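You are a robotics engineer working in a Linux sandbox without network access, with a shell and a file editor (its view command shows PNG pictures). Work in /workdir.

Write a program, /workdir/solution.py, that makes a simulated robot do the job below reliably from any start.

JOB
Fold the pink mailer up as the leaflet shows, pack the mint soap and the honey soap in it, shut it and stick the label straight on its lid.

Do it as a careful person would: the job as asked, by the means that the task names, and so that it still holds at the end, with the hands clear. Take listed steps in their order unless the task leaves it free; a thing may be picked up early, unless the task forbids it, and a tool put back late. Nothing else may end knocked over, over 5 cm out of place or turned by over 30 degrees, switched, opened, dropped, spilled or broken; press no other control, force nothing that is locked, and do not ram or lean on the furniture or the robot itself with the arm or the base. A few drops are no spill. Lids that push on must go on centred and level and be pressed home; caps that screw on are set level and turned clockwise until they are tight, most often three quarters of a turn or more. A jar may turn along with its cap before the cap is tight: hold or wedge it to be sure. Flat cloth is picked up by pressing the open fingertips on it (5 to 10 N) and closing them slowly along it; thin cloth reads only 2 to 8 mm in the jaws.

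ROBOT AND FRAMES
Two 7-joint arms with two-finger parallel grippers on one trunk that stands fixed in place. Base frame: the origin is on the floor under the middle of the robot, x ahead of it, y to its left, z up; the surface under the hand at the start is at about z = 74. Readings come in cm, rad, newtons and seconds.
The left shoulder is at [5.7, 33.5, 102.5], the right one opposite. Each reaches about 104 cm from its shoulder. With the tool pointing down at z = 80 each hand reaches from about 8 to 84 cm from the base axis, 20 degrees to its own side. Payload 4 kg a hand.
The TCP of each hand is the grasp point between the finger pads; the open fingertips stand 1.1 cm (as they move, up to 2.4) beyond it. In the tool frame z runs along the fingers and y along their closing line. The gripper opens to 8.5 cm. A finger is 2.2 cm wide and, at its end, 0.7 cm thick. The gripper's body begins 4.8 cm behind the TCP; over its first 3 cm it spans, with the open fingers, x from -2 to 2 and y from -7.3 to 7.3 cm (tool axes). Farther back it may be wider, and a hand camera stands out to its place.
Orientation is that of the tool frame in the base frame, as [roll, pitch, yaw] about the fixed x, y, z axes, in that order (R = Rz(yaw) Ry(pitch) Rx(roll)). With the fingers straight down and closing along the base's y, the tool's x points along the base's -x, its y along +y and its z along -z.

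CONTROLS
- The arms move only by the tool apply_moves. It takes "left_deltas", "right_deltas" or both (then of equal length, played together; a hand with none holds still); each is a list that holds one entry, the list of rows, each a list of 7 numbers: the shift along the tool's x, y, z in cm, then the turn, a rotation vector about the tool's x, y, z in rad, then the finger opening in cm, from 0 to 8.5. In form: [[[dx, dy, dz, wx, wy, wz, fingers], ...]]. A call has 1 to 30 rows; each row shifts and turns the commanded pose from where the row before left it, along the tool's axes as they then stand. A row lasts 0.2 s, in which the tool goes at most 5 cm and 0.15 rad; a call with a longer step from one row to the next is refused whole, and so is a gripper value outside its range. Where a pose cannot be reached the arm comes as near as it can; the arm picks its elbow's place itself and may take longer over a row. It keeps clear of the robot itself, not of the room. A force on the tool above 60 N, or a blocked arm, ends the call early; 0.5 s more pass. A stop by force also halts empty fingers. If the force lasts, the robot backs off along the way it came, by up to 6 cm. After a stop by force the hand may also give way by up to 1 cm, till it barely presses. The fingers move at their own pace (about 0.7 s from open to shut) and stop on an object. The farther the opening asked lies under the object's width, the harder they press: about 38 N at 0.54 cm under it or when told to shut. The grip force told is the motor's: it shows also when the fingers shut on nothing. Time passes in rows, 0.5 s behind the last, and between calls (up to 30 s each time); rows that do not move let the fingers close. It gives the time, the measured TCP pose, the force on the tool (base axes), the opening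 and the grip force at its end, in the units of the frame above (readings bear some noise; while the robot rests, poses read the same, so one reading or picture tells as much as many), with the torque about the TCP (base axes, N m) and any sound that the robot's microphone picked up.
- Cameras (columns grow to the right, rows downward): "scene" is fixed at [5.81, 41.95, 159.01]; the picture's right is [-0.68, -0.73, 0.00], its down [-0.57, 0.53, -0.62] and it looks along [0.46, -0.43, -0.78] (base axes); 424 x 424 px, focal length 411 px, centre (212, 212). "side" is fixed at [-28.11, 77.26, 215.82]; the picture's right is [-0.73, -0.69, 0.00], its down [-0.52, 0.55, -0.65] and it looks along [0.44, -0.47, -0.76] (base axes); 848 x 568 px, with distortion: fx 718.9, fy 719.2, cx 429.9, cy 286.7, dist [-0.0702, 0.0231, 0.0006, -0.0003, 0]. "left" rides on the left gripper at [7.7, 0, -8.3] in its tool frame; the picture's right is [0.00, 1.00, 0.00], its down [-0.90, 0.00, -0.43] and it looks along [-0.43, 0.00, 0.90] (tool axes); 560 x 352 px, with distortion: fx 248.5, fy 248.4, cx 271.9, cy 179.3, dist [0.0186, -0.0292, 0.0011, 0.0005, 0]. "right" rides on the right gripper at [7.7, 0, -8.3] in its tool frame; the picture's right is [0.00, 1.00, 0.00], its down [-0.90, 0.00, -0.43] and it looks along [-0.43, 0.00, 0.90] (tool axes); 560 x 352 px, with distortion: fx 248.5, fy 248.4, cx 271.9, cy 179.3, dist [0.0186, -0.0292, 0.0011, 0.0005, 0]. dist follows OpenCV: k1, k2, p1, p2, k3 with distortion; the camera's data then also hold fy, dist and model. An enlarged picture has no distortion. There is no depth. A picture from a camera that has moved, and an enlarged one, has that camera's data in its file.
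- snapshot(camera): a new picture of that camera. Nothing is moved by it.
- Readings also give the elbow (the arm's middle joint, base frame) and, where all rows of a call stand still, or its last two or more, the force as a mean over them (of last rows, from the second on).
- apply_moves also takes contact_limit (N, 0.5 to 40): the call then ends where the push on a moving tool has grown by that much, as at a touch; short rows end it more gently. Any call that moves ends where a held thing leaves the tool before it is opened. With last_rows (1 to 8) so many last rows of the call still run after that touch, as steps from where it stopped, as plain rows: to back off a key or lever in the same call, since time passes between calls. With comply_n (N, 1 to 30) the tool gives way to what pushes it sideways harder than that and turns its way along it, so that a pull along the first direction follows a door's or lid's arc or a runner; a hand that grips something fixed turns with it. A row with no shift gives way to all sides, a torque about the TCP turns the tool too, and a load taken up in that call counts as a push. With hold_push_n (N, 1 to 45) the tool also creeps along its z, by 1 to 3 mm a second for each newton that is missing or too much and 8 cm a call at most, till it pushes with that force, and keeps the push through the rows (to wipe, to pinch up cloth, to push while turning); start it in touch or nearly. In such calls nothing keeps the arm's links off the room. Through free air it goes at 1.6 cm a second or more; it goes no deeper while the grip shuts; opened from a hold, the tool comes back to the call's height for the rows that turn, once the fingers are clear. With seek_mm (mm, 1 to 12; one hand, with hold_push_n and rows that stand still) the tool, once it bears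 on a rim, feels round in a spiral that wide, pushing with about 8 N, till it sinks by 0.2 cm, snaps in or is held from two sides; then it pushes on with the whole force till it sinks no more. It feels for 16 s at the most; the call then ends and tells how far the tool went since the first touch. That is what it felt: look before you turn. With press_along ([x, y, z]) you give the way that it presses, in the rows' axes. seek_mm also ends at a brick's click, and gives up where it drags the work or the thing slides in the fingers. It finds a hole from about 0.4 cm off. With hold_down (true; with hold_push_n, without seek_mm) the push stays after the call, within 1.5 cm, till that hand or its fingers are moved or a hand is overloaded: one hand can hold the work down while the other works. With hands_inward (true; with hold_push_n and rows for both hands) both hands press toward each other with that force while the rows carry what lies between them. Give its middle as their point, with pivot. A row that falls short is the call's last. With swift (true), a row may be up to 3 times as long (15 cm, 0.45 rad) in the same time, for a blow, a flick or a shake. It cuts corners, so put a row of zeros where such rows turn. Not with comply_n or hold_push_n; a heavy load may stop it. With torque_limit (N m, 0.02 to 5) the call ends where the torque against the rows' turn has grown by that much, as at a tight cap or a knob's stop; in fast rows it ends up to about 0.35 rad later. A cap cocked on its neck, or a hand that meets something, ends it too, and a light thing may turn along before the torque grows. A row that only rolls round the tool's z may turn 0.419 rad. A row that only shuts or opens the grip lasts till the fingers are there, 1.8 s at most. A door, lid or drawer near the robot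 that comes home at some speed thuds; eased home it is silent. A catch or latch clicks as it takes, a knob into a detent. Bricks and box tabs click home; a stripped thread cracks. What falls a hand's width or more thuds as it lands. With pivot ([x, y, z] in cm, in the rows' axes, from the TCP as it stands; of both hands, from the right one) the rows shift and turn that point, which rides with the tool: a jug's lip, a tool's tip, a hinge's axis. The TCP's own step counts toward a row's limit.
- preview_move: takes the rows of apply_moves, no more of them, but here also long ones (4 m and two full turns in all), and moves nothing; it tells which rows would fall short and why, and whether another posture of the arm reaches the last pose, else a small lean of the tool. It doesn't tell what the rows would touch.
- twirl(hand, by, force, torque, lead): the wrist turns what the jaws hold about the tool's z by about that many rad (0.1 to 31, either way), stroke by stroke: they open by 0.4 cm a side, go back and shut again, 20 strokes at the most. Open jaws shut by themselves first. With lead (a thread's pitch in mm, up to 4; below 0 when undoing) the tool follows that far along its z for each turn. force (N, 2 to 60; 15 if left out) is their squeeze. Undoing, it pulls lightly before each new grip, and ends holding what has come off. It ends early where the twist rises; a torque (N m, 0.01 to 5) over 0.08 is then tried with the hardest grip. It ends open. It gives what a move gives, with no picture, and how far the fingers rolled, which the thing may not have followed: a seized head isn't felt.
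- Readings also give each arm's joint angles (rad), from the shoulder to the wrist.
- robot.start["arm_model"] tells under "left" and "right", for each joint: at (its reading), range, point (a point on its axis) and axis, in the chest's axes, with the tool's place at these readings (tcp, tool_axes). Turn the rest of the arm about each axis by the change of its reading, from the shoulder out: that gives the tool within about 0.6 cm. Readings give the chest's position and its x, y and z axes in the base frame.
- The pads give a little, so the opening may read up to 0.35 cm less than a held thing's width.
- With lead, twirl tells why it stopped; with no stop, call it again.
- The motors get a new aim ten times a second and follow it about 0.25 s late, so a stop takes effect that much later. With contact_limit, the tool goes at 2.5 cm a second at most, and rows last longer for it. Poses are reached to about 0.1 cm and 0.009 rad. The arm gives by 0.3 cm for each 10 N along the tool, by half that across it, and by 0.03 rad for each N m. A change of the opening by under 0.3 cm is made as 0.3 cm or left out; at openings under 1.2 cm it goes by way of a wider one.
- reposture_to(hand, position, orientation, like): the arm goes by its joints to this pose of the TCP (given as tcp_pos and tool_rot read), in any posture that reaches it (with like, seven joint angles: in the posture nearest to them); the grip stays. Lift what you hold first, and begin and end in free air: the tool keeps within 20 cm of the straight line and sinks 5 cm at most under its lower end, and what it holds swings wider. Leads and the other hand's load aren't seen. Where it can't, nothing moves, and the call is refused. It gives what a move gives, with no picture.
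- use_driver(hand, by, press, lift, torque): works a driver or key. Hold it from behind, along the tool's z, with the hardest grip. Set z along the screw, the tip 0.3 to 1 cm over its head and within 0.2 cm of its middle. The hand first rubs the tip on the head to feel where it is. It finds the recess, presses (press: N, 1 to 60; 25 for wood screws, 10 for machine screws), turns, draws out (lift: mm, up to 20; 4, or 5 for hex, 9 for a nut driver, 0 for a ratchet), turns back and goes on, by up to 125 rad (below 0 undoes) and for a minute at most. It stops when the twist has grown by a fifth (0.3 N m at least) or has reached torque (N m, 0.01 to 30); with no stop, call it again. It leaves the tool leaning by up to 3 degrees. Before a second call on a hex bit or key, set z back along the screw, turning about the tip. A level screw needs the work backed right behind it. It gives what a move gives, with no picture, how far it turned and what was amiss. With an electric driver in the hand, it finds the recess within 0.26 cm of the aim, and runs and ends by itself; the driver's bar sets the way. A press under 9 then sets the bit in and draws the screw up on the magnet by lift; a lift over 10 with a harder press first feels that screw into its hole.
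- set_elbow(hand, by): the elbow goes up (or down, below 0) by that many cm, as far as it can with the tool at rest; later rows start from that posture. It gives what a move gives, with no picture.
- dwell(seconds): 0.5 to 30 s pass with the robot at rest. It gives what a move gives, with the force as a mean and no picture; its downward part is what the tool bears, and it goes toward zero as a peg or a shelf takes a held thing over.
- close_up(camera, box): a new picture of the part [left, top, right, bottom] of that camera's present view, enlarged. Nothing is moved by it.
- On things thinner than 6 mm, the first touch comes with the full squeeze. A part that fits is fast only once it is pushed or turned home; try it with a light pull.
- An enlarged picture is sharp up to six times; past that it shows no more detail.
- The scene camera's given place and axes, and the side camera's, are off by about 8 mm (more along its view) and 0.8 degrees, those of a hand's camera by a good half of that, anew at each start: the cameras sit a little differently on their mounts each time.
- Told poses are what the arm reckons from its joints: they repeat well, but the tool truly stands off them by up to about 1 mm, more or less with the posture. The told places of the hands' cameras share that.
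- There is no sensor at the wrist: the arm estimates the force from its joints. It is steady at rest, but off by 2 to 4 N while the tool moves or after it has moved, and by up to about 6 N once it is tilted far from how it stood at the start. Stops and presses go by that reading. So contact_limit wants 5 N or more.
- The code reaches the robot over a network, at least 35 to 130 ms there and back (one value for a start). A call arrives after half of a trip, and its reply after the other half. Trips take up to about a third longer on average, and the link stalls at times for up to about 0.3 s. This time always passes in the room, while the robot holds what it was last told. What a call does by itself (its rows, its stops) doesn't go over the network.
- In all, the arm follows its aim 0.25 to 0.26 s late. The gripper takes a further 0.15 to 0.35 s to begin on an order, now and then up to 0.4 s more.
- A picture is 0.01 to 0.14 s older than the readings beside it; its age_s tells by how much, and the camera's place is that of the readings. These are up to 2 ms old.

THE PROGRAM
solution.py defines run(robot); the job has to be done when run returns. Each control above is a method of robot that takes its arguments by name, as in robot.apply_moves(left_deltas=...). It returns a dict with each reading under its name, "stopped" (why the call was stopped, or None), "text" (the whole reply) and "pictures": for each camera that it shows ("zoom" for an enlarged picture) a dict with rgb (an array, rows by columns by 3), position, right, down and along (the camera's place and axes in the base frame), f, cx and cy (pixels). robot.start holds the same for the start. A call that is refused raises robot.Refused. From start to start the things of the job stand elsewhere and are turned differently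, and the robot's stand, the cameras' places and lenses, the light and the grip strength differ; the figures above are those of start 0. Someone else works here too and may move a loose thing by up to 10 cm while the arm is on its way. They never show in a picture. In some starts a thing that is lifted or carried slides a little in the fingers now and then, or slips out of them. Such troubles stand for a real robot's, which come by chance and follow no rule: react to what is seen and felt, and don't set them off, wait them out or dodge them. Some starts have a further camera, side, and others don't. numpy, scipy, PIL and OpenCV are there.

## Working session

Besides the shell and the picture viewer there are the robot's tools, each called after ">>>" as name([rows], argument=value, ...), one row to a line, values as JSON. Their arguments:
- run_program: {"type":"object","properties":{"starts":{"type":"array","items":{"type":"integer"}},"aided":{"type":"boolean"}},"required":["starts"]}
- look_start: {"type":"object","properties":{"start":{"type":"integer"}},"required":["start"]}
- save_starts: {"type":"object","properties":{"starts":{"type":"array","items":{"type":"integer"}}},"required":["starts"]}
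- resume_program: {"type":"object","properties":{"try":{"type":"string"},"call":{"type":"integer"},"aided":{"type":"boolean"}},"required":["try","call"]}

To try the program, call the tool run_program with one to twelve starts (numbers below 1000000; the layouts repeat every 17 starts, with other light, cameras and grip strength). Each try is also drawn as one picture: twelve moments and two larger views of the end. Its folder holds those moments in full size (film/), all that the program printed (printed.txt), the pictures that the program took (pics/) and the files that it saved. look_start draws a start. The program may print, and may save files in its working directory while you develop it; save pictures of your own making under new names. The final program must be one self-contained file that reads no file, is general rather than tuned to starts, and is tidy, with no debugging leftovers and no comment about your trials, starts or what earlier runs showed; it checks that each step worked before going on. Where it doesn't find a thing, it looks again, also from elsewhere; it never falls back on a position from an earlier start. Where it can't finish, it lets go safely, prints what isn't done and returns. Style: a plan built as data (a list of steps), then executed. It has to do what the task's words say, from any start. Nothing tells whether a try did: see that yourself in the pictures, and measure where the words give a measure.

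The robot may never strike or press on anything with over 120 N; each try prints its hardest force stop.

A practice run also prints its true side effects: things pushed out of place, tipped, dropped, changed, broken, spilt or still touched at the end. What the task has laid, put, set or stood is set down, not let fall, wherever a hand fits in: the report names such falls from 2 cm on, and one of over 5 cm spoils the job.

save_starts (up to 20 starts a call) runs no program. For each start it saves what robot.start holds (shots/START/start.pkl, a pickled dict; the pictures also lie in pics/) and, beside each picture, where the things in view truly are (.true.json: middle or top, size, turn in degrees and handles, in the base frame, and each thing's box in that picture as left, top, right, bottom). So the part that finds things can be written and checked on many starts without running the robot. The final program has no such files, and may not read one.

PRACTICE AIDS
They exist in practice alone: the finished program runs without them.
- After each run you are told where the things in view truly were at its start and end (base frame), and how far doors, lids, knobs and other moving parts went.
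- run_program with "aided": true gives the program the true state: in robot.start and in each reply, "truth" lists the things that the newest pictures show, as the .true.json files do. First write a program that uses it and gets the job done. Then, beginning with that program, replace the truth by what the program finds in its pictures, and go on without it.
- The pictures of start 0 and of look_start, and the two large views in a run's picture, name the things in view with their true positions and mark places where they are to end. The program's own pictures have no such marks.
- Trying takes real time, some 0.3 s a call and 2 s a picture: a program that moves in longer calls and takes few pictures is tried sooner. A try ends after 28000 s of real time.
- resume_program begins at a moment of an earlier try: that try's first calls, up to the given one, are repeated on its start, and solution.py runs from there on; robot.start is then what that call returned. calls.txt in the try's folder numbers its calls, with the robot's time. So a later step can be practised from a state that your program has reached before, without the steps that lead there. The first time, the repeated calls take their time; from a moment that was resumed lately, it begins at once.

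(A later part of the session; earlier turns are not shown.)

```bash
cd /workdir; cat src/3_*.py; sed -n 1,300p src/4_job.py
```

```text
# ---------------------------------------------------------------- the arms

class Arm:
    """An arm's kinematics, to choose roomy postures and to tell what is in reach."""

    EASY = np.array([-0.2, 0.55, -0.8, 1.45, 0.4, 1.3, 2.45])

    def __init__(self, start, side):
        model = start['arm_model'][NAME[side]]
        chest, chest_axes = np.array(start['chest position']), np.array(start['chest axes'])
        self.side = side
        self.zero, self.limits = np.array(model['at']), np.array(model['range'])
        self.points = chest + np.array(model['point']) @ chest_axes
        self.axes = np.array(model['axis']) @ chest_axes
        self.axes /= np.linalg.norm(self.axes, axis=1)[:, None]
        self.tcp = chest + np.array(model['tcp']) @ chest_axes
        self.tool = (np.array(model['tool_axes']) @ chest_axes).T
        self.shoulder = self.points[1]

    def stretch(self, q):
        """How far the wrist, 33 cm behind the fingertips, stands from the shoulder."""
        return np.linalg.norm(offset(q, z=33)[:3] - self.shoulder)

    def forward(self, joints):
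        rotation, shift, points, axes = np.eye(3), np.zeros(3), [], []
        turns = Rotation.from_rotvec(self.axes * (joints - self.zero)[:, None]).as_matrix()
        for point, axis, own in zip(self.points, self.axes, turns):
            points.append(rotation @ point + shift)
            axes.append(rotation @ axis)
            shift, rotation = shift + rotation @ (point - own @ point), rotation @ own
        return rotation @ self.tcp + shift, rotation @ self.tool, np.array(points), np.array(axes)

    def solve(self, q, joints):
        """Joint angles for the pose, found from the given ones on, and by how much they miss it."""
        goal, goal_axes = to_tcp(q)
        for round_ in range(20):
            tcp, tool, points, axes = self.forward(joints)
            error = np.r_[(goal - tcp) / 30, Rotation.from_matrix(goal_axes @ tool.T).as_rotvec()]
            slopes = np.vstack([np.cross(axes, tcp - points).T / 30, axes.T])
            inverse = slopes.T @ np.linalg.inv(slopes @ slopes.T + 1e-3 * np.eye(6))
            change = inverse @ error
            if round_ < 12:
                change += (np.eye(7) - inverse @ slopes) @ ((self.EASY - joints) * [0.2, 0.2, 0.2, 0, 0.06, 0.06, 0])
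            joints = joints + change * min(1, 0.4 / (np.abs(change).max() + 1e-9))
            joints = np.clip(joints, self.limits[:, 0] + 0.03, self.limits[:, 1] - 0.03)
        return joints, 30 * np.linalg.norm(error)

    def posture(self, q):
        """The posture that the arm comes to on a smooth way from its easy one to the pose."""
        easy, joints = pose(45, self.side * 28, 102, -90 * self.side, opening=q[6]), self.EASY
        for share in np.linspace(0, 1, 5):
            joints, miss = self.solve(easy + (q - easy) * share, joints)
        return joints, miss

    def ease(self, q):
        """About how many cm the pose keeps from the limits of reach and joints, and the wrist from the robot's mast."""
        joints, miss = self.posture(q)
        slack = np.minimum(joints - self.limits[:, 0], self.limits[:, 1] - joints).min()
        mast = np.hypot(*(offset(q, z=33)[:2] - [-6, 0]))
        return min(self.stretch(q) - 26, 71 - self.stretch(q), 25 * slack, mast - 12) - 3 * miss


class Hands:
    """Moves the hands along lists of poses and keeps what they were last told and what they read."""

    def __init__(self, robot):
        self.robot = robot
        self.reading = robot.start
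        self.arms = {side: Arm(robot.start, side) for side in BOTH}
        self.aim = {side: self.measured(side, -45 * side) for side in BOTH}
        self.heard = ''

    def width(self, side):
        return self.reading[NAME[side] + '_grip_width']

    def force(self, side):
        return np.array(self.reading[NAME[side] + '_wrist_force'])

    def measured(self, side, heading_near):
        axes = Rotation.from_euler('xyz', self.reading[NAME[side] + '_tool_rot']).as_matrix()
        return from_tcp(np.array(self.reading[NAME[side] + '_tcp_pos']), axes, np.clip(self.width(side), 0, 8.5), heading_near)

    def wait(self, seconds):
        self.reading = self.robot.dwell(seconds=seconds)

    def reposture(self, side, q):
        """Go through free air to a pose, in a roomy posture; the fingers stay as they are."""
        q = opened(q, self.aim[side][6])
        point, axes = to_tcp(q)
        try:
            self.reading = self.robot.reposture_to(hand=NAME[side], position=point.tolist(),
                                                   orientation=Rotation.from_matrix(axes).as_euler('xyz').tolist(),
                                                   like=self.arms[side].posture(q)[0].tolist())
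        except self.robot.Refused:
            return self.move(side, q)
        self.aim[side] = q
        if self.reading['stopped']:
            self.take_stock()
            raise Trouble(f'the {NAME[side]} arm was stopped: {self.reading["stopped"]}')

    def take_stock(self):
        """After a stop the hands aim at where they stand."""
        for side, aim in self.aim.items():
            self.aim[side] = opened(self.measured(side, aim[3]), aim[6])

    def rows(self, ways, step, most_turn):
        """The poses of each hand row by row, such that the hands pass their waypoints together."""
        rows = {side: [self.aim[side]] for side in ways}
        for index in range(max(len(way) for way in ways.values())):
            legs = {side: (rows[side][-1], way[min(index, len(way) - 1)]) for side, way in ways.items()}
            count = max(1, *(math.ceil(np.linalg.norm(b[:3] - a[:3]) / step - 1e-6) for a, b in legs.values()))
            while any(Rotation.from_matrix(tool_axes(u).T @ tool_axes(v)).magnitude() > math.radians(most_turn)
                      for a, b in legs.values() for u, v in zip(np.linspace(a, b, count + 1), np.linspace(a, b, count + 1)[1:])):
                count += 1 + count // 8
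            for side, (a, b) in legs.items():
                rows[side].extend(np.linspace(a, b, count + 1)[1:])
        return rows

    def move(self, side, way, other=None, step=4.0, most_turn=8.2, settle=0):
        """Move one hand, or both, through the poses, by at most step and most_turn a row; settle adds still rows."""
        ways = {hand: np.atleast_2d(poses) for hand, poses in ((side, way), (-side, other)) if poses is not None}
        rows = {hand: poses + poses[-1:] * settle for hand, poses in self.rows(ways, step, most_turn).items()}
        for first in range(0, len(rows[side]) - 1, 30):
            batch = {hand: poses[first:first + 31] for hand, poses in rows.items()}
            try:
                self.reading = self.robot.apply_moves(**{NAME[hand] + '_deltas': [self.deltas(poses)] for hand, poses in batch.items()})
            except self.robot.Refused as refusal:
                raise Trouble(f'a move was refused: {refusal}')
            self.heard += self.reading['text']
            self.aim.update({hand: poses[-1] for hand, poses in batch.items()})
            stop = self.reading['stopped'] or ('a pose is out of reach' if 'out of reach' in self.reading['text'] else None)
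            if stop:
                self.take_stock()
                if 'left the tool' not in stop:
                    raise Trouble(stop)
                passed = np.argmin([np.linalg.norm(q[:3] - self.aim[side][:3]) for q in batch[side]])
                rest = {hand: poses[min(first + passed + 1, len(poses) - 1):] for hand, poses in rows.items()}
                return self.move(side, rest[side], rest.get(-side), step, most_turn)

    @staticmethod
    def deltas(poses):
        tcps = [to_tcp(q) for q in poses]
        return [np.r_[axes.T @ (goal - point), Rotation.from_matrix(axes.T @ goal_axes).as_rotvec(), q[6]].tolist()
                for (point, axes), (goal, goal_axes), q in zip(tcps, tcps[1:], poses[1:])]

    def grip(self, side, opening, settle=2):
        self.move(side, opened(self.aim[side], opening), settle=settle)

    def lift(self, side, height, step=4.0):
        self.move(side, shifted(self.aim[side], UP * height), step=step)

    def back_off(self, side, distance):
        self.move(side, offset(self.aim[side], z=distance))


# ---------------------------------------------------------------- what all steps share

SOAPS = ('mint', 'honey')
SURVEYS = (((42, 24, 32, -180, 8, 15), (46, 22, 30, -90, 0, 38), (48, 22, 32, 0, -25, 12)),
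           ((50, 42, 32, -180, 15, 8), (55, 18, 32, -180, -15, 10), (45, 40, 32, -45, -10, 10)))
LOOSE_HINGES = ('floor', 'front', 'back', 'lid', 'tuck', 'left wing', 'right wing')


def apart(a, b):
    return math.hypot(a['x'] - b['x'], a['y'] - b['y'])


def raised(q, height):
    return shifted(q, UP * max(TABLE + height - q[2], 0))


class Job:
    """What is known of the scene, and the looks and moves that the steps are made of."""

    def __init__(self, robot):
        self.robot = robot
        self.hands = Hands(robot)
        self.sight = Sight()
        self.table = self.box = self.blank_place = self.box_place = None
        self.label = self.label_hand = self.slant = None
        self.soaps = {}
        self.latched = set()

    def at(self, side, *values):
        return Frame.of(self.box).pose(side, *values)

    def along(self, x, y, z):
        return Frame.of(self.box).axes @ [x, y, z]

    def views(self, sides=BOTH):
        return [View(NAME[side], self.robot.snapshot(camera=NAME[side])['pictures'][NAME[side]]) for side in sides]

    # looking

    def lookout(self, side, thing=None, aside=24, farthest=55):
        """A pose well above the work, on the hand's own side, from which its camera sees a thing."""
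        thing = thing or self.box
        x, y = np.clip(thing['x'] + 3, 45, farthest), thing['y'] + side * aside
        heading = -162 + 1.5 * max(side * y - 28, 0)
        return pose(x, y, TABLE + 27, side * heading, 10 + 1.5 * (x - thing['x'] - 3), side * (1.1 * aside + 0.2 * (heading + 180)), 8.5)

    def rise_to(self, side, q):
        """Go up and over to a high pose, and take a fresh posture there."""
        now = self.hands.aim[side]
        if np.abs(now - q)[:6].max() > 3 or now[6] != q[6]:
            over = np.r_[q[:3], now[3:6], q[6]] if now[2] < TABLE + 22 else opened(now, q[6])
            if np.abs(over - now).max() > 0.1:
                self.hands.move(side, [raised(now, 23), over])
            self.hands.reposture(side, q)

    def measure(self, views, hinges=()):
        """Find the mailer near where it was, with the named hinges folded to any angle."""
        def refit(state):
            for hinge in hinges:
                state = self.sight.scan(views, MAILER, state, hinge, range(0, 121, 10))
            loose = {hinge: 6.0 for hinge in (*LOOSE_HINGES, *hinges) if hinge in state}
            return self.sight.fit(views, MAILER, 'pink', state, {**PLACE, **loose})

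        state, agreement = refit(self.box)
        for within, turns in ((15, range(-40, 41, 10)), (60, range(0, 360, 10))):
            if agreement < 0.7:
                guess = self.sight.search(views, MAILER, self.box, self.table.places(1.5, self.box, within), self.box['yaw'] + np.array(turns))
                state, agreement = max(refit(guess), (state, agreement), key=lambda fit: fit[1])
        if agreement < 0.45:
            raise Trouble('the mailer is not to be seen')
        self.box = dict(state, yaw=wrap(state['yaw']))

    def look(self, *hinges):
        for side in BOTH:
            self.rise_to(side, self.lookout(side))
        self.measure(self.views(), hinges)

    def glance(self):
        """Make sure, just before a hand touches it, that the mailer still lies where it was seen."""
        state, agreement = self.sight.fit(self.views(), MAILER, 'pink', self.box, PLACE)
        if agreement < 0.4 or apart(state, self.box) > 0.6 or abs(state['yaw'] - self.box['yaw']) > 2.5:
            raise Trouble('the mailer has moved')

    def find_soap(self, views, soap, near=None, floor=TABLE):
        parts = soap_parts(soap)
        guess = self.sight.search(views, parts, {'z': floor}, self.table.places(1.0 if near else 1.5, near), range(0, 180, 45))
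        state, agreement = self.sight.settle(views, soap_parts('pale'), 'pale', guess, range(0, 180, 30))
        return state if agreement > 0.4 and self.sight.cover(views, parts, state) > 100 else None

    def find_label(self, views, near=None):
        guess = self.sight.search(views, {**LABEL, **STAND}, {'z': TABLE + LABEL_HEIGHT}, self.table.places(1.5, near), range(0, 360, 15))
        state, agreement = self.sight.settle(views, LABEL, 'white', guess, range(-45, 46, 15))
        return state if agreement > 0.45 else None

    # moving

    def ready(self, side, q):
        self.rise_to(side, np.r_[self.lookout(side)[:3], q[3:]])

    def approach(self, side, q, distance=8, glance=False):
        """Come to a pose from above and at last along the fingers."""
        out = offset(q, z=distance)
        self.ready(side, q)
        self.hands.move(side, [raised(out, 23), out])
        if glance:
            self.glance()
        self.hands.move(side, q, step=2.5)

    def touching(self, q, normal):
        """The pose q, moved along a normal till the fingers just touch the card whose middle runs through q."""
        normal, half = self.along(*normal), q[6] / 2 + 0.75
        finger = [(x, y, z) for x in (-1.1, 1.1) for y in (-half, half) for z in (0, -2)]
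        return shifted(q, normal * (CARD / 2 - (finger @ tool_axes(q).T @ normal).min()))

    def press(self, side, q, depth):
        """Set the fingertips down at q; the arm gives, so each cm of depth presses with about 20 N."""
        self.hands.move(side, shifted(q, UP * 0.4), step=2.5)
        self.hands.move(side, shifted(q, -UP * depth), step=0.7)

    def pinch(self, side, least, most):
        self.hands.grip(side, 1.3, settle=0)
        self.hands.grip(side, 0)
        if not least < self.hands.width(side) < most:
            raise Trouble(f'the {NAME[side]} hand missed its grip')

    def release(self, side, opening=3.0, distance=9):
        self.hands.grip(side, opening)
        self.hands.back_off(side, distance)

    def let_go(self):
        """After trouble: open what is held, except the label, and draw the hands out along the fingers."""
        for side in BOTH:
            aim = self.hands.aim[side]
            if aim[2] < TABLE + 22:
                with suppress(Trouble):
                    if side != self.label_hand and self.hands.width(side) > aim[6] + 0.1:
                        self.hands.grip(side, min(self.hands.width(side) + 1.2, 8.5))
                    self.hands.lift(side, 1.2)
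                    self.hands.back_off(side, 8)


# ---------------------------------------------------------------- laying the work out

def survey(job):
    """Look the table over, from more places if something is missing, and learn how the cameras sit."""
    views = []
    for poses in SURVEYS:
        ways = {side: [Frame(0, 0, TABLE, 0).pose(side, *values, 8.5) for values in poses] for side in BOTH}
        for side in BOTH:
            job.rise_to(side, ways[side][0])
        for left, right in zip(ways[LEFT], ways[RIGHT]):
            job.hands.move(LEFT, left, right, settle=2)
            views += job.views()
        with suppress(Trouble):
            guess = job.sight.search(views, MAILER, {'z': TABLE}, Table(views, {}).places(2.5), range(0, 360, 10))
            box, agreement = job.sight.calibrate(views, guess)
            job.box = dict(box, yaw=wrap(box['yaw'])) if agreement > 0.75 else None
            job.table = Table(views, job.sight.mounts)
            job.soaps = {soap: job.find_soap(views, soap) for soap in SOAPS}
            job.label = job.find_label(views)
            if all_found(job):
                return choose_places(job)


def all_found(job):
    return bool(job.box and job.label and job.soaps and all(job.soaps.values()))


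def choose_places(job):
    """Choose where the flat blank is to lie and where the box is to stand, between table edge, leaflet and label."""
    table = job.table
    loose = corners(MAILER, job.box) + [corners(soap_parts(soap), state)[0] for soap, state in job.soaps.items()]
    table.bare |= table.top & (table.distance(table.shadow(loose)) < 2)
    y = max(Frame.of(job.label).points([3.45, 0, 0])[1] + 36, -3)
    ahead = (table.cells[..., 0] > table.near_edge + 30) & (np.abs(table.cells[..., 1] - y) < 21)
    table.far_edge = table.cells[ahead & (table.distance(table.bare) > 1)][:, 0].min(initial=95) - 1
    job.blank_place = {'x': min(table.far_edge - 26.5, max(table.near_edge + 12.5, 42)), 'y': y, 'yaw': 0.0}
    job.box_place = {'x': max(table.near_edge + 10, 48), 'y': y, 'yaw': 0.0}


def slide_way(job):
    """The states through which the blank goes to its place: first over, then round, between the table's edges."""
    way = [job.box]
    for yaw in np.linspace(job.box['yaw'], 0, 2 + int(abs(job.box['yaw']) / 7)):
        points = np.vstack(corners(MAILER, {'x': 0, 'y': 0, 'z': 0, 'yaw': yaw}))
        low, high = points.min(0), points.max(0)
        x = max(job.blank_place['x'] + 7.4 - (low[0] + high[0]) / 2, job.table.near_edge - 2 - low[0])
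        way.append(dict(job.box, x=min(x, job.table.far_edge - 1.2 - high[0]), y=job.blank_place['y'] - SIDE_EDGE - low[1], yaw=yaw))
    return way


def work_room(job):
    """How far each cell of the table lies from the ground that the mailer will sweep."""
    way = slide_way(job)
    way += [dict(way[0], x=x, y=y) for x, y in np.linspace([way[0]['x'], way[0]['y']], [way[1]['x'], way[1]['y']], 6)]
    way += [dict(job.box, **dict(job.box_place, x=x)) for x in np.linspace(job.blank_place['x'], job.box_place['x'], 4)]
    return job.table.distance(job.table.shadow([solid for state in way for solid in corners(MAILER, state)]))


def soap_grip(job, state):
    """The handier of the two ways to take a soap by its long sides, leaning toward one of its ends."""
    grips = [pose(state['x'], state['y'], state['z'] + 0.75, heading, 16 * cos(heading), 16 * sin(heading), 7.0)
             for heading in (wrap(state['yaw'], -45), wrap(state['yaw'] + 180, -45))]
    return max(grips, key=lambda q: min(job.hands.arms[LEFT].ease(q), 6) - q[4] / 16)


def see_soap(job, soap):
    """Look for a soap where it was last seen, then from the sides."""
    for thing, aside in ((job.soaps[soap], 6), (job.box, 24), (dict(job.box, x=job.box['x'] - 15), 40)):
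        job.rise_to(LEFT, job.lookout(LEFT, thing, aside))
        state = job.find_soap(job.views([LEFT]), soap)
        if state:
            job.soaps[soap] = state
            return state
    raise Trouble(f'the {soap} soap is not to be seen')


def take_soap(job, soap):
    hands = job.hands
    state = see_soap(job, soap)
    grip = soap_grip(job, state)
    hands.reposture(LEFT, raised(offset(grip, z=8), 23))
    hands.move(LEFT, offset(grip, z=7), settle=1)
    seen, agreement = job.sight.settle(job.views([LEFT]), soap_parts('pale'), 'pale', state)
    if agreement < 0.3 or apart(seen, state) > 0.8:
        raise Trouble(f'the {soap} soap has moved')
    hands.move(LEFT, grip, step=2.5)
    hands.grip(LEFT, 5.3, settle=0)
    hands.grip(LEFT, 4.2, settle=3)
    check_hold(job, soap)


def check_hold(job, soap):
    if not 4.45 < job.hands.width(LEFT) < 5.1:
        raise Trouble(f'the {soap} soap is not in the hand')


def out_of_the_way(job, soap):
    return not (job.table.shadow(corners(soap_parts(soap), job.soaps[soap])) & (work_room(job) < 3)).any()


def park_soap(job, soap):
    if out_of_the_way(job, soap):
        return
    table, state = job.table, job.soaps[soap]
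    others = table.shadow([corners(soap_parts(other), job.soaps[other])[0] for other in SOAPS if other != soap])
    x, y = np.moveaxis(table.cells, -1, 0)
    room = np.min([work_room(job) - 8, table.distance(1 - table.bare) - 6, table.distance(others) - 7.5,
                   min(table.far_edge - 9, 62) - x, y - job.box_place['y'] - 26], 0)
    cost = np.hypot(x - state['x'], y - state['y']) + 50 * np.maximum(-room, 0) + 2 * np.maximum(44 - x, 0)
    goal = {'x': x.flat[cost.argmin()], 'y': y.flat[cost.argmin()], 'z': TABLE, 'yaw': 30.0}
    take_soap(job, soap)
    put = opened(shifted(soap_grip(job, goal), UP * 0.05), 4.2)
    job.hands.move(LEFT, [shifted(job.hands.aim[LEFT], UP * 3), shifted(put, UP * 3)], step=2.5)
    check_hold(job, soap)
    job.soaps[soap] = goal
    job.hands.move(LEFT, put, step=1)
    job.release(LEFT, 6.5, 7)
    see_soap(job, soap)


def slide_stroke(job):
    """Two fingertips press on the blank and take it along, turning it by a wrist's easy turn at most."""
    way = [Frame.of(state) for state in slide_way(job) if abs(state['yaw'] - job.box['yaw']) < 63]
    middle = Frame(0, 0, 0, job.box['yaw'] + wrap(way[-1].yaw - job.box['yaw']) / 2)
    centre, across = np.array([4.0, 0, CARD]), middle.axes[1]
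    ways = {}
    for side in BOTH:
        reach = min(11.0, 11.5 / max(abs(across[0]), 0.1), 10.5 / max(abs(across[1]), 0.1))
        ways[side] = [pose(*frame.points(centre + side * reach * across), -140 * side + wrap(frame.yaw - middle.yaw)) for frame in way]
        job.ready(side, ways[side][0])

    def both(height, index, **options):
        job.hands.move(LEFT, *(shifted(ways[side][index], UP * height) for side in BOTH), **options)

    both(12, 0, settle=1)
    job.glance()
    both(1, 0)
    both(-0.6, 0, step=0.5)
    job.hands.move(LEFT, *([shifted(q, -UP * 0.6) for q in ways[side]] for side in BOTH), step=1.5)
    job.box.update(way[-1].state())
    both(10, -1)


def in_place(job):
    return apart(job.box, job.blank_place) < 1.3 and abs(job.box['yaw']) < 3


def slide_blank(job):
    for _ in range(5):
        job.look()
        if in_place(job):
            return
        slide_stroke(job)
    job.look()


# ---------------------------------------------------------------- folding the walls
```

```bash
cd /workdir; sed -n 301,700p src/4_job.py
```

```text
def presser(job, side, x, y, heading, lean_x, lean_y):
    """The pose in which the lower edge of the shut fingertips rests on the flat card."""
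    return offset(job.at(side, x, y, CARD, heading, lean_x, lean_y), x=-1.1)


def raise_front(job):
    """Tip the blank up about the held back wall, get a finger under the front wall and press the floor down again."""
    hands = job.hands

    def lead(hinge, radius, angle, lean=0):
        return offset(job.at(RIGHT, hinge - radius * cos(angle), 2.4, radius * sin(angle), -180, -lean, 0), x=-1.1)

    on_back, on_floor = presser(job, LEFT, 8.2, -1.5, -120, 15, 26), presser(job, LEFT, 2.5, -1, -120, 15, 26)
    start, edge = lead(-11, 0, 0), BACK - FRONT_EDGE - 0.55
    job.ready(LEFT, on_back)
    job.ready(RIGHT, start)
    hands.move(LEFT, offset(on_back, z=10), shifted(start, UP * 9), settle=1)
    job.glance()
    if job.box.get('front', 0) < 25:
        hands.move(RIGHT, shifted(start, UP * 0.5))
        job.press(LEFT, on_back, 1.7)
        hands.move(RIGHT, [shifted(start, -UP * 0.2), shifted(lead(BACK, edge, 0), -UP * 0.2)], step=0.3)
        for angles, step in (((3, 6), 0.25), ((12, 18), 0.5), ((24, 30, 36, 42), 0.7)):
            hands.move(RIGHT, [lead(BACK, edge, angle) for angle in angles], step=step)
        hands.move(RIGHT, [lead(BACK, 17.5, 40), lead(BACK, 18, 20, 15), shifted(lead(-12.5, 0, 0, 25), UP * 1.8)])
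        hands.move(RIGHT, shifted(lead(-8.6, 0, 0, 25), UP * 1.7), step=1.5)
        hands.move(LEFT, [shifted(on_back, UP * 1), offset(on_back, z=7)])
    else:
        hands.move(RIGHT, [lead(FRONT, 8, 15, 25), lead(FRONT, 4.3, 20, 25)], step=2)
    job.press(LEFT, on_floor, 0.9)
    hands.move(RIGHT, [lead(FRONT, 4.3, angle, 25 if angle < 120 else 20) for angle in range(35, 141, 15)], step=1.5)
    hands.wait(10)
    hands.move(RIGHT, [lead(FRONT, 4.3, angle, 20) for angle in (120, 100, 80, 60)] + [lead(-9, 12, 90, 20)], step=2)
    hands.move(LEFT, [shifted(on_floor, UP * 1), offset(on_floor, z=12)])
    job.box.update(floor=12.0, front=83.0, back=12.0)


def behind_back(job, side, angle, radius, y, lean):
    """The pose in which the shut fingers touch the outside of the back wall, or of the lid in line with it."""
    return job.touching(job.at(side, BACK + radius * cos(angle), y, radius * sin(angle), -90, 0, lean), [sin(angle), 0, -cos(angle)])


def raise_back(job):
    """Lift back wall and lid from under the tuck flap, and fold them well past upright, as they spring back."""
    hands, over = job.hands, partial(behind_back, job, RIGHT)

    def under(angle):
        x, z = BACK + 17.3 * cos(angle) + 1.4 * sin(angle), 17.3 * sin(angle) - 1.4 * cos(angle)
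        return offset(job.at(RIGHT, x, 8.5, z, -90, 0, 55), z=-2.9)

    on_floor, on_side = offset(job.at(LEFT, 0.5, 1, CARD, -180, -10, 0), x=1.1), presser(job, LEFT, -1.5, 14.3, -90, 0, 42)
    entry = offset(job.at(RIGHT, 21.9, 10, 2.3, -90, 0, 55), x=1.1)
    job.ready(RIGHT, entry)
    if job.box['back'] < 40:
        job.ready(LEFT, on_floor)
        hands.move(LEFT, [raised(on_floor, 14), raised(on_floor, 9)], [raised(entry, 18), raised(entry, 10)], settle=1)
        job.glance()
        job.press(LEFT, on_floor, 1.0)
        hands.move(RIGHT, [entry, shifted(entry, job.along(0, 3.6, 0))], step=2)
        hands.move(RIGHT, [under(angle) for angle in (20, 30, 40, 55, 70, 85)], step=2)
        hands.move(RIGHT, [under(angle) for angle in (70, 55, 43)], step=3)
        hands.move(LEFT, [shifted(on_floor, UP * 8), shifted(on_side, UP * 8)])
    else:
        job.approach(LEFT, shifted(on_side, UP * 2), glance=True)
        hands.move(RIGHT, [shifted(under(35), job.along(0, -8, 0)), under(35)])
    job.press(LEFT, on_side, 0.9)
    hands.move(RIGHT, [under(angle) for angle in (55, 70, 85, 100)] + [over(112, 16.5, 5, 45), over(125, 15, 3, 25), over(136, 13, 0, 10)], step=2)
    hands.move(RIGHT, [over(138, 4.8, 0, 10), over(156, 4.8, 0, 10)], step=1)
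    hands.wait(10)
    hands.move(RIGHT, [over(angle, radius, 0, 10) for angle, radius in ((137, 4.8), (132, 12), (120, 17), (100, 19), (82, 19), (82, 23))], step=2)
    hands.move(LEFT, [shifted(on_side, UP * 1.3), offset(on_side, z=11)])
    job.box.update(floor=0.0, back=90.0)


def front_grip(job, side, opening):
    return job.at(side, -4.95, 4, 2.7, -90, -1, 26, opening)


def grip_front(job, side):
    job.approach(side, front_grip(job, side, 4.0), glance=True)
    job.pinch(side, 0.1, 0.4)


def box_in_place(job):
    return apart(job.box, job.box_place) < 2.5 and abs(job.box['yaw']) < 6


def draw_box(job):
    """Draw the box by its front wall to where the hands have most room round it, unless it stands there."""
    job.box.pop('floor', None)
    if not box_in_place(job):
        side = LEFT if job.box['yaw'] > 30 else RIGHT
        grip_front(job, side)
        job.box.update(job.box_place)
        job.hands.move(side, front_grip(job, side, 0.0), step=2)
        job.release(side)
        job.look()


def hold_front(job, side):
    draw_box(job)
    grip_front(job, side)


def fold_ears(job, side):
    """Sweep both ears of one side in, far past square, so that they stay across the side."""
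    hands = job.hands

    def push(end, angle, radius, z, *attitude):
        q = job.at(side, end * (5.05 - radius * sin(angle)), EAR + radius * cos(angle), z, *attitude)
        return job.touching(q, [end * cos(angle), side * sin(angle), 0])

    def sweep(end, keys):
        return [push(end, *values) for a, b in zip(keys, keys[1:]) for values in np.linspace(a, b, 3)[1:]]

    back = [(-20, 4.3, 1.4, -90, 0, 50), (20, 4.1, 1.4, -90, -2, 50), (50, 3.8, 1.6, -95, -16, 47),
            (90, 3.5, 1.6, -125, -26, 32), (125, 3.5, 1.3, -165, -27, 12), (160, 3.5, 1.2, -180, -27, 8)]
    front = [(angle, 3.4, 2.4, -180, lean, 10) for angle, lean in ((-25, -8), (10, -8), (50, -8), (90, -8), (125, -6), (160, -4))]
    hold_front(job, -side)
    job.approach(side, push(1, *back[0]))
    hands.move(side, sweep(1, back[:4]), step=1.0)
    hands.move(side, sweep(1, back[3:]), step=1.5)
    hands.wait(3)
    hands.move(side, [push(1, 130, 3.5, 1.3, -180, -27, 8), push(1, 100, 3.5, 2.0, -180, -27, 8),
                      shifted(push(1, 95, 3.5, 2.4, -180, -25, 8), job.along(-2, 0, 5))], step=2)
    hands.move(side, [shifted(push(-1, *front[0]), UP * 5), push(-1, *front[0])])
    hands.move(side, sweep(-1, front), step=1.5)
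    hands.wait(3)
    hands.move(side, [push(-1, 130, *front[0][1:]), shifted(push(-1, 110, *front[0][1:]), UP * 8)], step=2)
    job.release(-side)
    job.box.update({f'{NAME[side]} {end} ear': 90.0 for end in ('front', 'back')})


def straighten_back(job, side):
    """Nudge the back wall upright: leaning back, its ear would stand in the side wall's way."""
    def over(angle, radius=18.5):
        return behind_back(job, side, angle, radius, 3, 15)

    job.ready(side, over(62, 25))
    job.hands.move(side, [raised(over(62, 25), 25), over(62, 25)])
    job.hands.move(side, [over(62), over(75), over(94)], step=2)
    job.hands.move(side, [over(80), over(72, 19), over(72, 24)], step=2)


def roll_wall(job, side):
    """Tip the box to get under the side's panels, raise them, roll the inner wall over the ears and latch it."""
    hands = job.hands

    def inner(y, z, lean=45, opening=0.0, lean_x=-22):
        return offset(job.at(side, -0.4, y, z, 0, lean_x, lean, opening), y=side * opening / 2)

    def arc(angle, opening):
        return inner(OUTER + 8 * cos(angle) + 0.8 * sin(angle), 8 * sin(angle) - 0.8 * cos(angle), 45, opening, -22 * (angle - 40) / 50)

    def tipped(angle):
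        return swung(hold, Frame.of(job.box).points([0, -side * OUTER, 0]), job.along(side * angle, 0, 0))

    hold_front(job, -side)
    if job.box['back'] < 87.5:
        straighten_back(job, side)
    hold, entry = hands.aim[-side], inner(22.5, 8.5, lean_x=0)
    job.ready(side, entry)
    hands.move(side, [shifted(entry, UP * 8), entry], [tipped(11), tipped(22)], most_turn=4)
    hands.move(side, [inner(20, 7, lean_x=0), inner(16.8, 7, lean_x=0)], step=2)
    hands.move(side, [inner(16, 6.5, lean_x=0), arc(52, 0)], [tipped(11), hold], step=1.5, most_turn=4)
    hands.move(side, [arc(65, 1.3), arc(78, 3), arc(90, 4.5)], step=1.5)
    hands.move(side, [inner(8.3, 9.3, 45, 6), inner(6.7, 9.0, 45, 6), inner(5.3, 7.3, 45, 6), inner(4.9, 4.6, 27, 4.9),
                      inner(6.0, 2.8, 8, 3.3), inner(7.5, 2.6, 0, 1.8)], step=1)
    job.box.update({f'{NAME[side]} {panel}': 90.0 for panel in ('outer', 'top', 'inner')})
    latch_wall(job, side)
    job.release(-side)


def latch_wall(job, side):
    """Squeeze the double wall, stroke the inner wall down into its slot and press on the top till the tab clicks."""
    hands = job.hands

    def astride(y, z, opening):
        return job.at(side, -0.4, y, z, 0, -22, 0, opening)

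    top = offset(job.at(side, -1.2, 8.85, 5.8, 0, -22, 0), x=-1.1)
    hands.heard = ''
    for _ in range(3):
        hands.move(side, astride(8.85, 2.6, 1.3), settle=2)
        hands.grip(side, 0)
        hands.grip(side, 1.3)
        hands.move(side, [astride(9.7, 2.6, 1.3), astride(9.7, 1.0, 1.3)], step=0.4)
        hands.move(side, astride(8.85, 1.0, 2.5))
        hands.back_off(side, 7.2)
        for depth in (-1.2, 0.5, 1.0):
            if 'click' not in hands.heard:
                hands.move(side, shifted(top, -UP * depth), step=0.4, settle=2)
        if 'click' in hands.heard:
            job.latched.add(side)
            break
        hands.move(side, [shifted(top, UP * 2), opened(shifted(top, UP * 2), 3)], settle=2)
    hands.move(side, [shifted(top, UP * 2), shifted(top, job.along(-3, 0, 10))])


# ---------------------------------------------------------------- packing and shutting

def pack_soap(job, soap, y, aside=None):
    """Set a soap on the box's floor; with aside, push it there to make room for the next one."""
    hands = job.hands

    def pusher(y, lean):
        return offset(job.at(LEFT, 0.2, y, 1.0, -180, -16, -lean, 5.5), y=-2.75)

    take_soap(job, soap)
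    put = job.at(LEFT, 0.2, y, CARD + 0.85, -180, -16, 0, 4.2)
    high = shifted(put, job.along(-1.2, 0, 7))
    hands.move(LEFT, [shifted(hands.aim[LEFT], UP * 3), shifted(put, job.along(-3.2, 22, 3)), shifted(high, job.along(-2, 14, 0)), high], step=3, settle=1)
    check_hold(job, soap)
    job.glance()
    hands.move(LEFT, [shifted(put, UP * 2), put], step=1.5)
    hands.grip(LEFT, 5.5)
    if aside:
        hands.move(LEFT, [pusher(y - 2.75, 8), pusher(y - 2.3, 16), pusher(aside - 2.4, 16), pusher(aside - 2.75, 16)], step=0.7)
    hands.back_off(LEFT, 9)


def soap_is_packed(job, soap, *_):
    job.look()
    views = job.views()
    state = job.sight.search(views, soap_parts(soap), {'z': TABLE + CARD}, job.table.places(0.5, job.box, 9), [job.box['yaw']])
    x, y, _ = Frame.of(job.box).local(Frame.of(state).origin)
    return abs(x) < 2 and abs(y) < 6.5 and job.sight.cover(views, soap_parts(soap), state) > 200


def fold_wing(job, side):
    """Push a wing of the upright lid round, take it and the lid between the fingers and squeeze the crease."""
    def finger(x, y, opening=3.6):
        return job.at(side, x + 1.8, y, 9.6, -90, 0, 70, opening)

    job.approach(side, finger(7.2, 11.3), 5)
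    way = [(5.7, 11.3), (4.3, 11.3), (3.2, 10.8), (2.2, 9.8), (1.8, 8.6), (1.8, 7), (1.9, 5.7), (2.92, 5.7)]
    job.hands.move(side, [finger(x, y) for x, y in way], step=1.2)
    job.hands.grip(side, 0.9, settle=0)
    job.hands.grip(side, 3.6, settle=0)
    job.hands.move(side, [finger(1.8, 5.7), finger(1.8, 8.6), finger(1.8, 15)], step=2)
    job.box[NAME[side] + ' wing'] = 86.0


def hold_lid(job):
    job.approach(LEFT, job.at(LEFT, BACK, 6.5, 11, -90, 0, 70, 4.5), 9, glance=True)
    job.pinch(LEFT, 0.1, 0.4)


def fold_right_wing(job):
    hold_lid(job)
    fold_wing(job, RIGHT)
    job.release(LEFT, 4, 10)


def bend_tuck(job):
    def over(angle, radius=3.9):
        q = job.at(RIGHT, BACK - radius * sin(angle), 2, TUCK - BACK + radius * cos(angle), -90, 0, 20)
        return job.touching(q, [cos(angle), 0, sin(angle)])

    hold_lid(job)
    job.ready(RIGHT, over(-20))
    job.hands.move(RIGHT, [raised(over(-20), 25), over(-20), over(0)])
    job.hands.move(RIGHT, [over(angle) for angle in np.linspace(15, 114, 8)], step=1.5)
    job.hands.move(RIGHT, [over(angle) for angle in (95, 75, 55, 35)] + [over(35, 9)], step=2)
    job.release(LEFT, 4, 10)
    job.box['tuck'] = 55.0


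def fold_left_wing(job):
    grip = job.at(RIGHT, -4.95, 3, 3.1, -90, -1, 10, 2.5)
    above = offset(grip, z=3.6)
    job.approach(RIGHT, shifted(above, job.along(-3.5, 0, 0)), 4, glance=True)
    job.hands.move(RIGHT, [above, grip], step=1.5)
    job.pinch(RIGHT, 0.1, 0.4)
    fold_wing(job, LEFT)
    job.hands.grip(RIGHT, 2.5)
    job.hands.move(RIGHT, [above, shifted(above, job.along(-6, 0, 0))], step=2.5)


def shut_lid(job):
    """The open fingers, astride the tuck's crease, bend the tuck past square and lead it in behind the front wall."""
    hands, depth, gap = job.hands, TUCK - LID, 3.4

    def astride(angle, tuck=113):
        lean = 0.38 * angle
        down = gap * cos(angle - lean) / sin(tuck) - 0.12
        x = BACK - depth * sin(angle) - down * sin(angle + tuck) + CARD / 2 * cos(angle + tuck) + gap / 2 * cos(lean)
        z = LID - BACK + depth * cos(angle) + down * cos(angle + tuck) + CARD / 2 * sin(angle + tuck) + gap / 2 * sin(lean)
        return job.at(RIGHT, x, -3, z, -90, -lean, 0, gap)

    def on_top(angle, back=1.6):
        return job.at(RIGHT, BACK - (depth - back) * sin(angle) - 3, -3, LID - BACK + (depth - back) * cos(angle) + CARD / 2, -90, 0, 0, 6)

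    if job.box.get('lid', 0) < 60:
        draw_box(job)
        first = astride(0, 110)
        job.ready(RIGHT, first)
        hands.move(RIGHT, shifted(first, job.along(0.6, 0, 8)), settle=1)
        job.glance()
        hands.move(RIGHT, [shifted(first, job.along(0.6, 0, 4)), first], step=1.2)
        hands.move(RIGHT, [astride(angle) for angle in (8, 16, 24, 32, 40, 48, 54, 60, 64, 68)], step=0.8)
    else:
        job.approach(RIGHT, on_top(55, 2.5), glance=True)
    hands.move(RIGHT, on_top(70, 2.5), step=0.8, settle=2)
    hands.move(RIGHT, [on_top(80, 2), on_top(88), on_top(91)], step=0.6)
    hands.move(RIGHT, shifted(on_top(90), -UP * 0.6), step=0.4)
    hands.lift(RIGHT, 8, step=2)
    job.box.update(lid=90.0, tuck=88.0)
```

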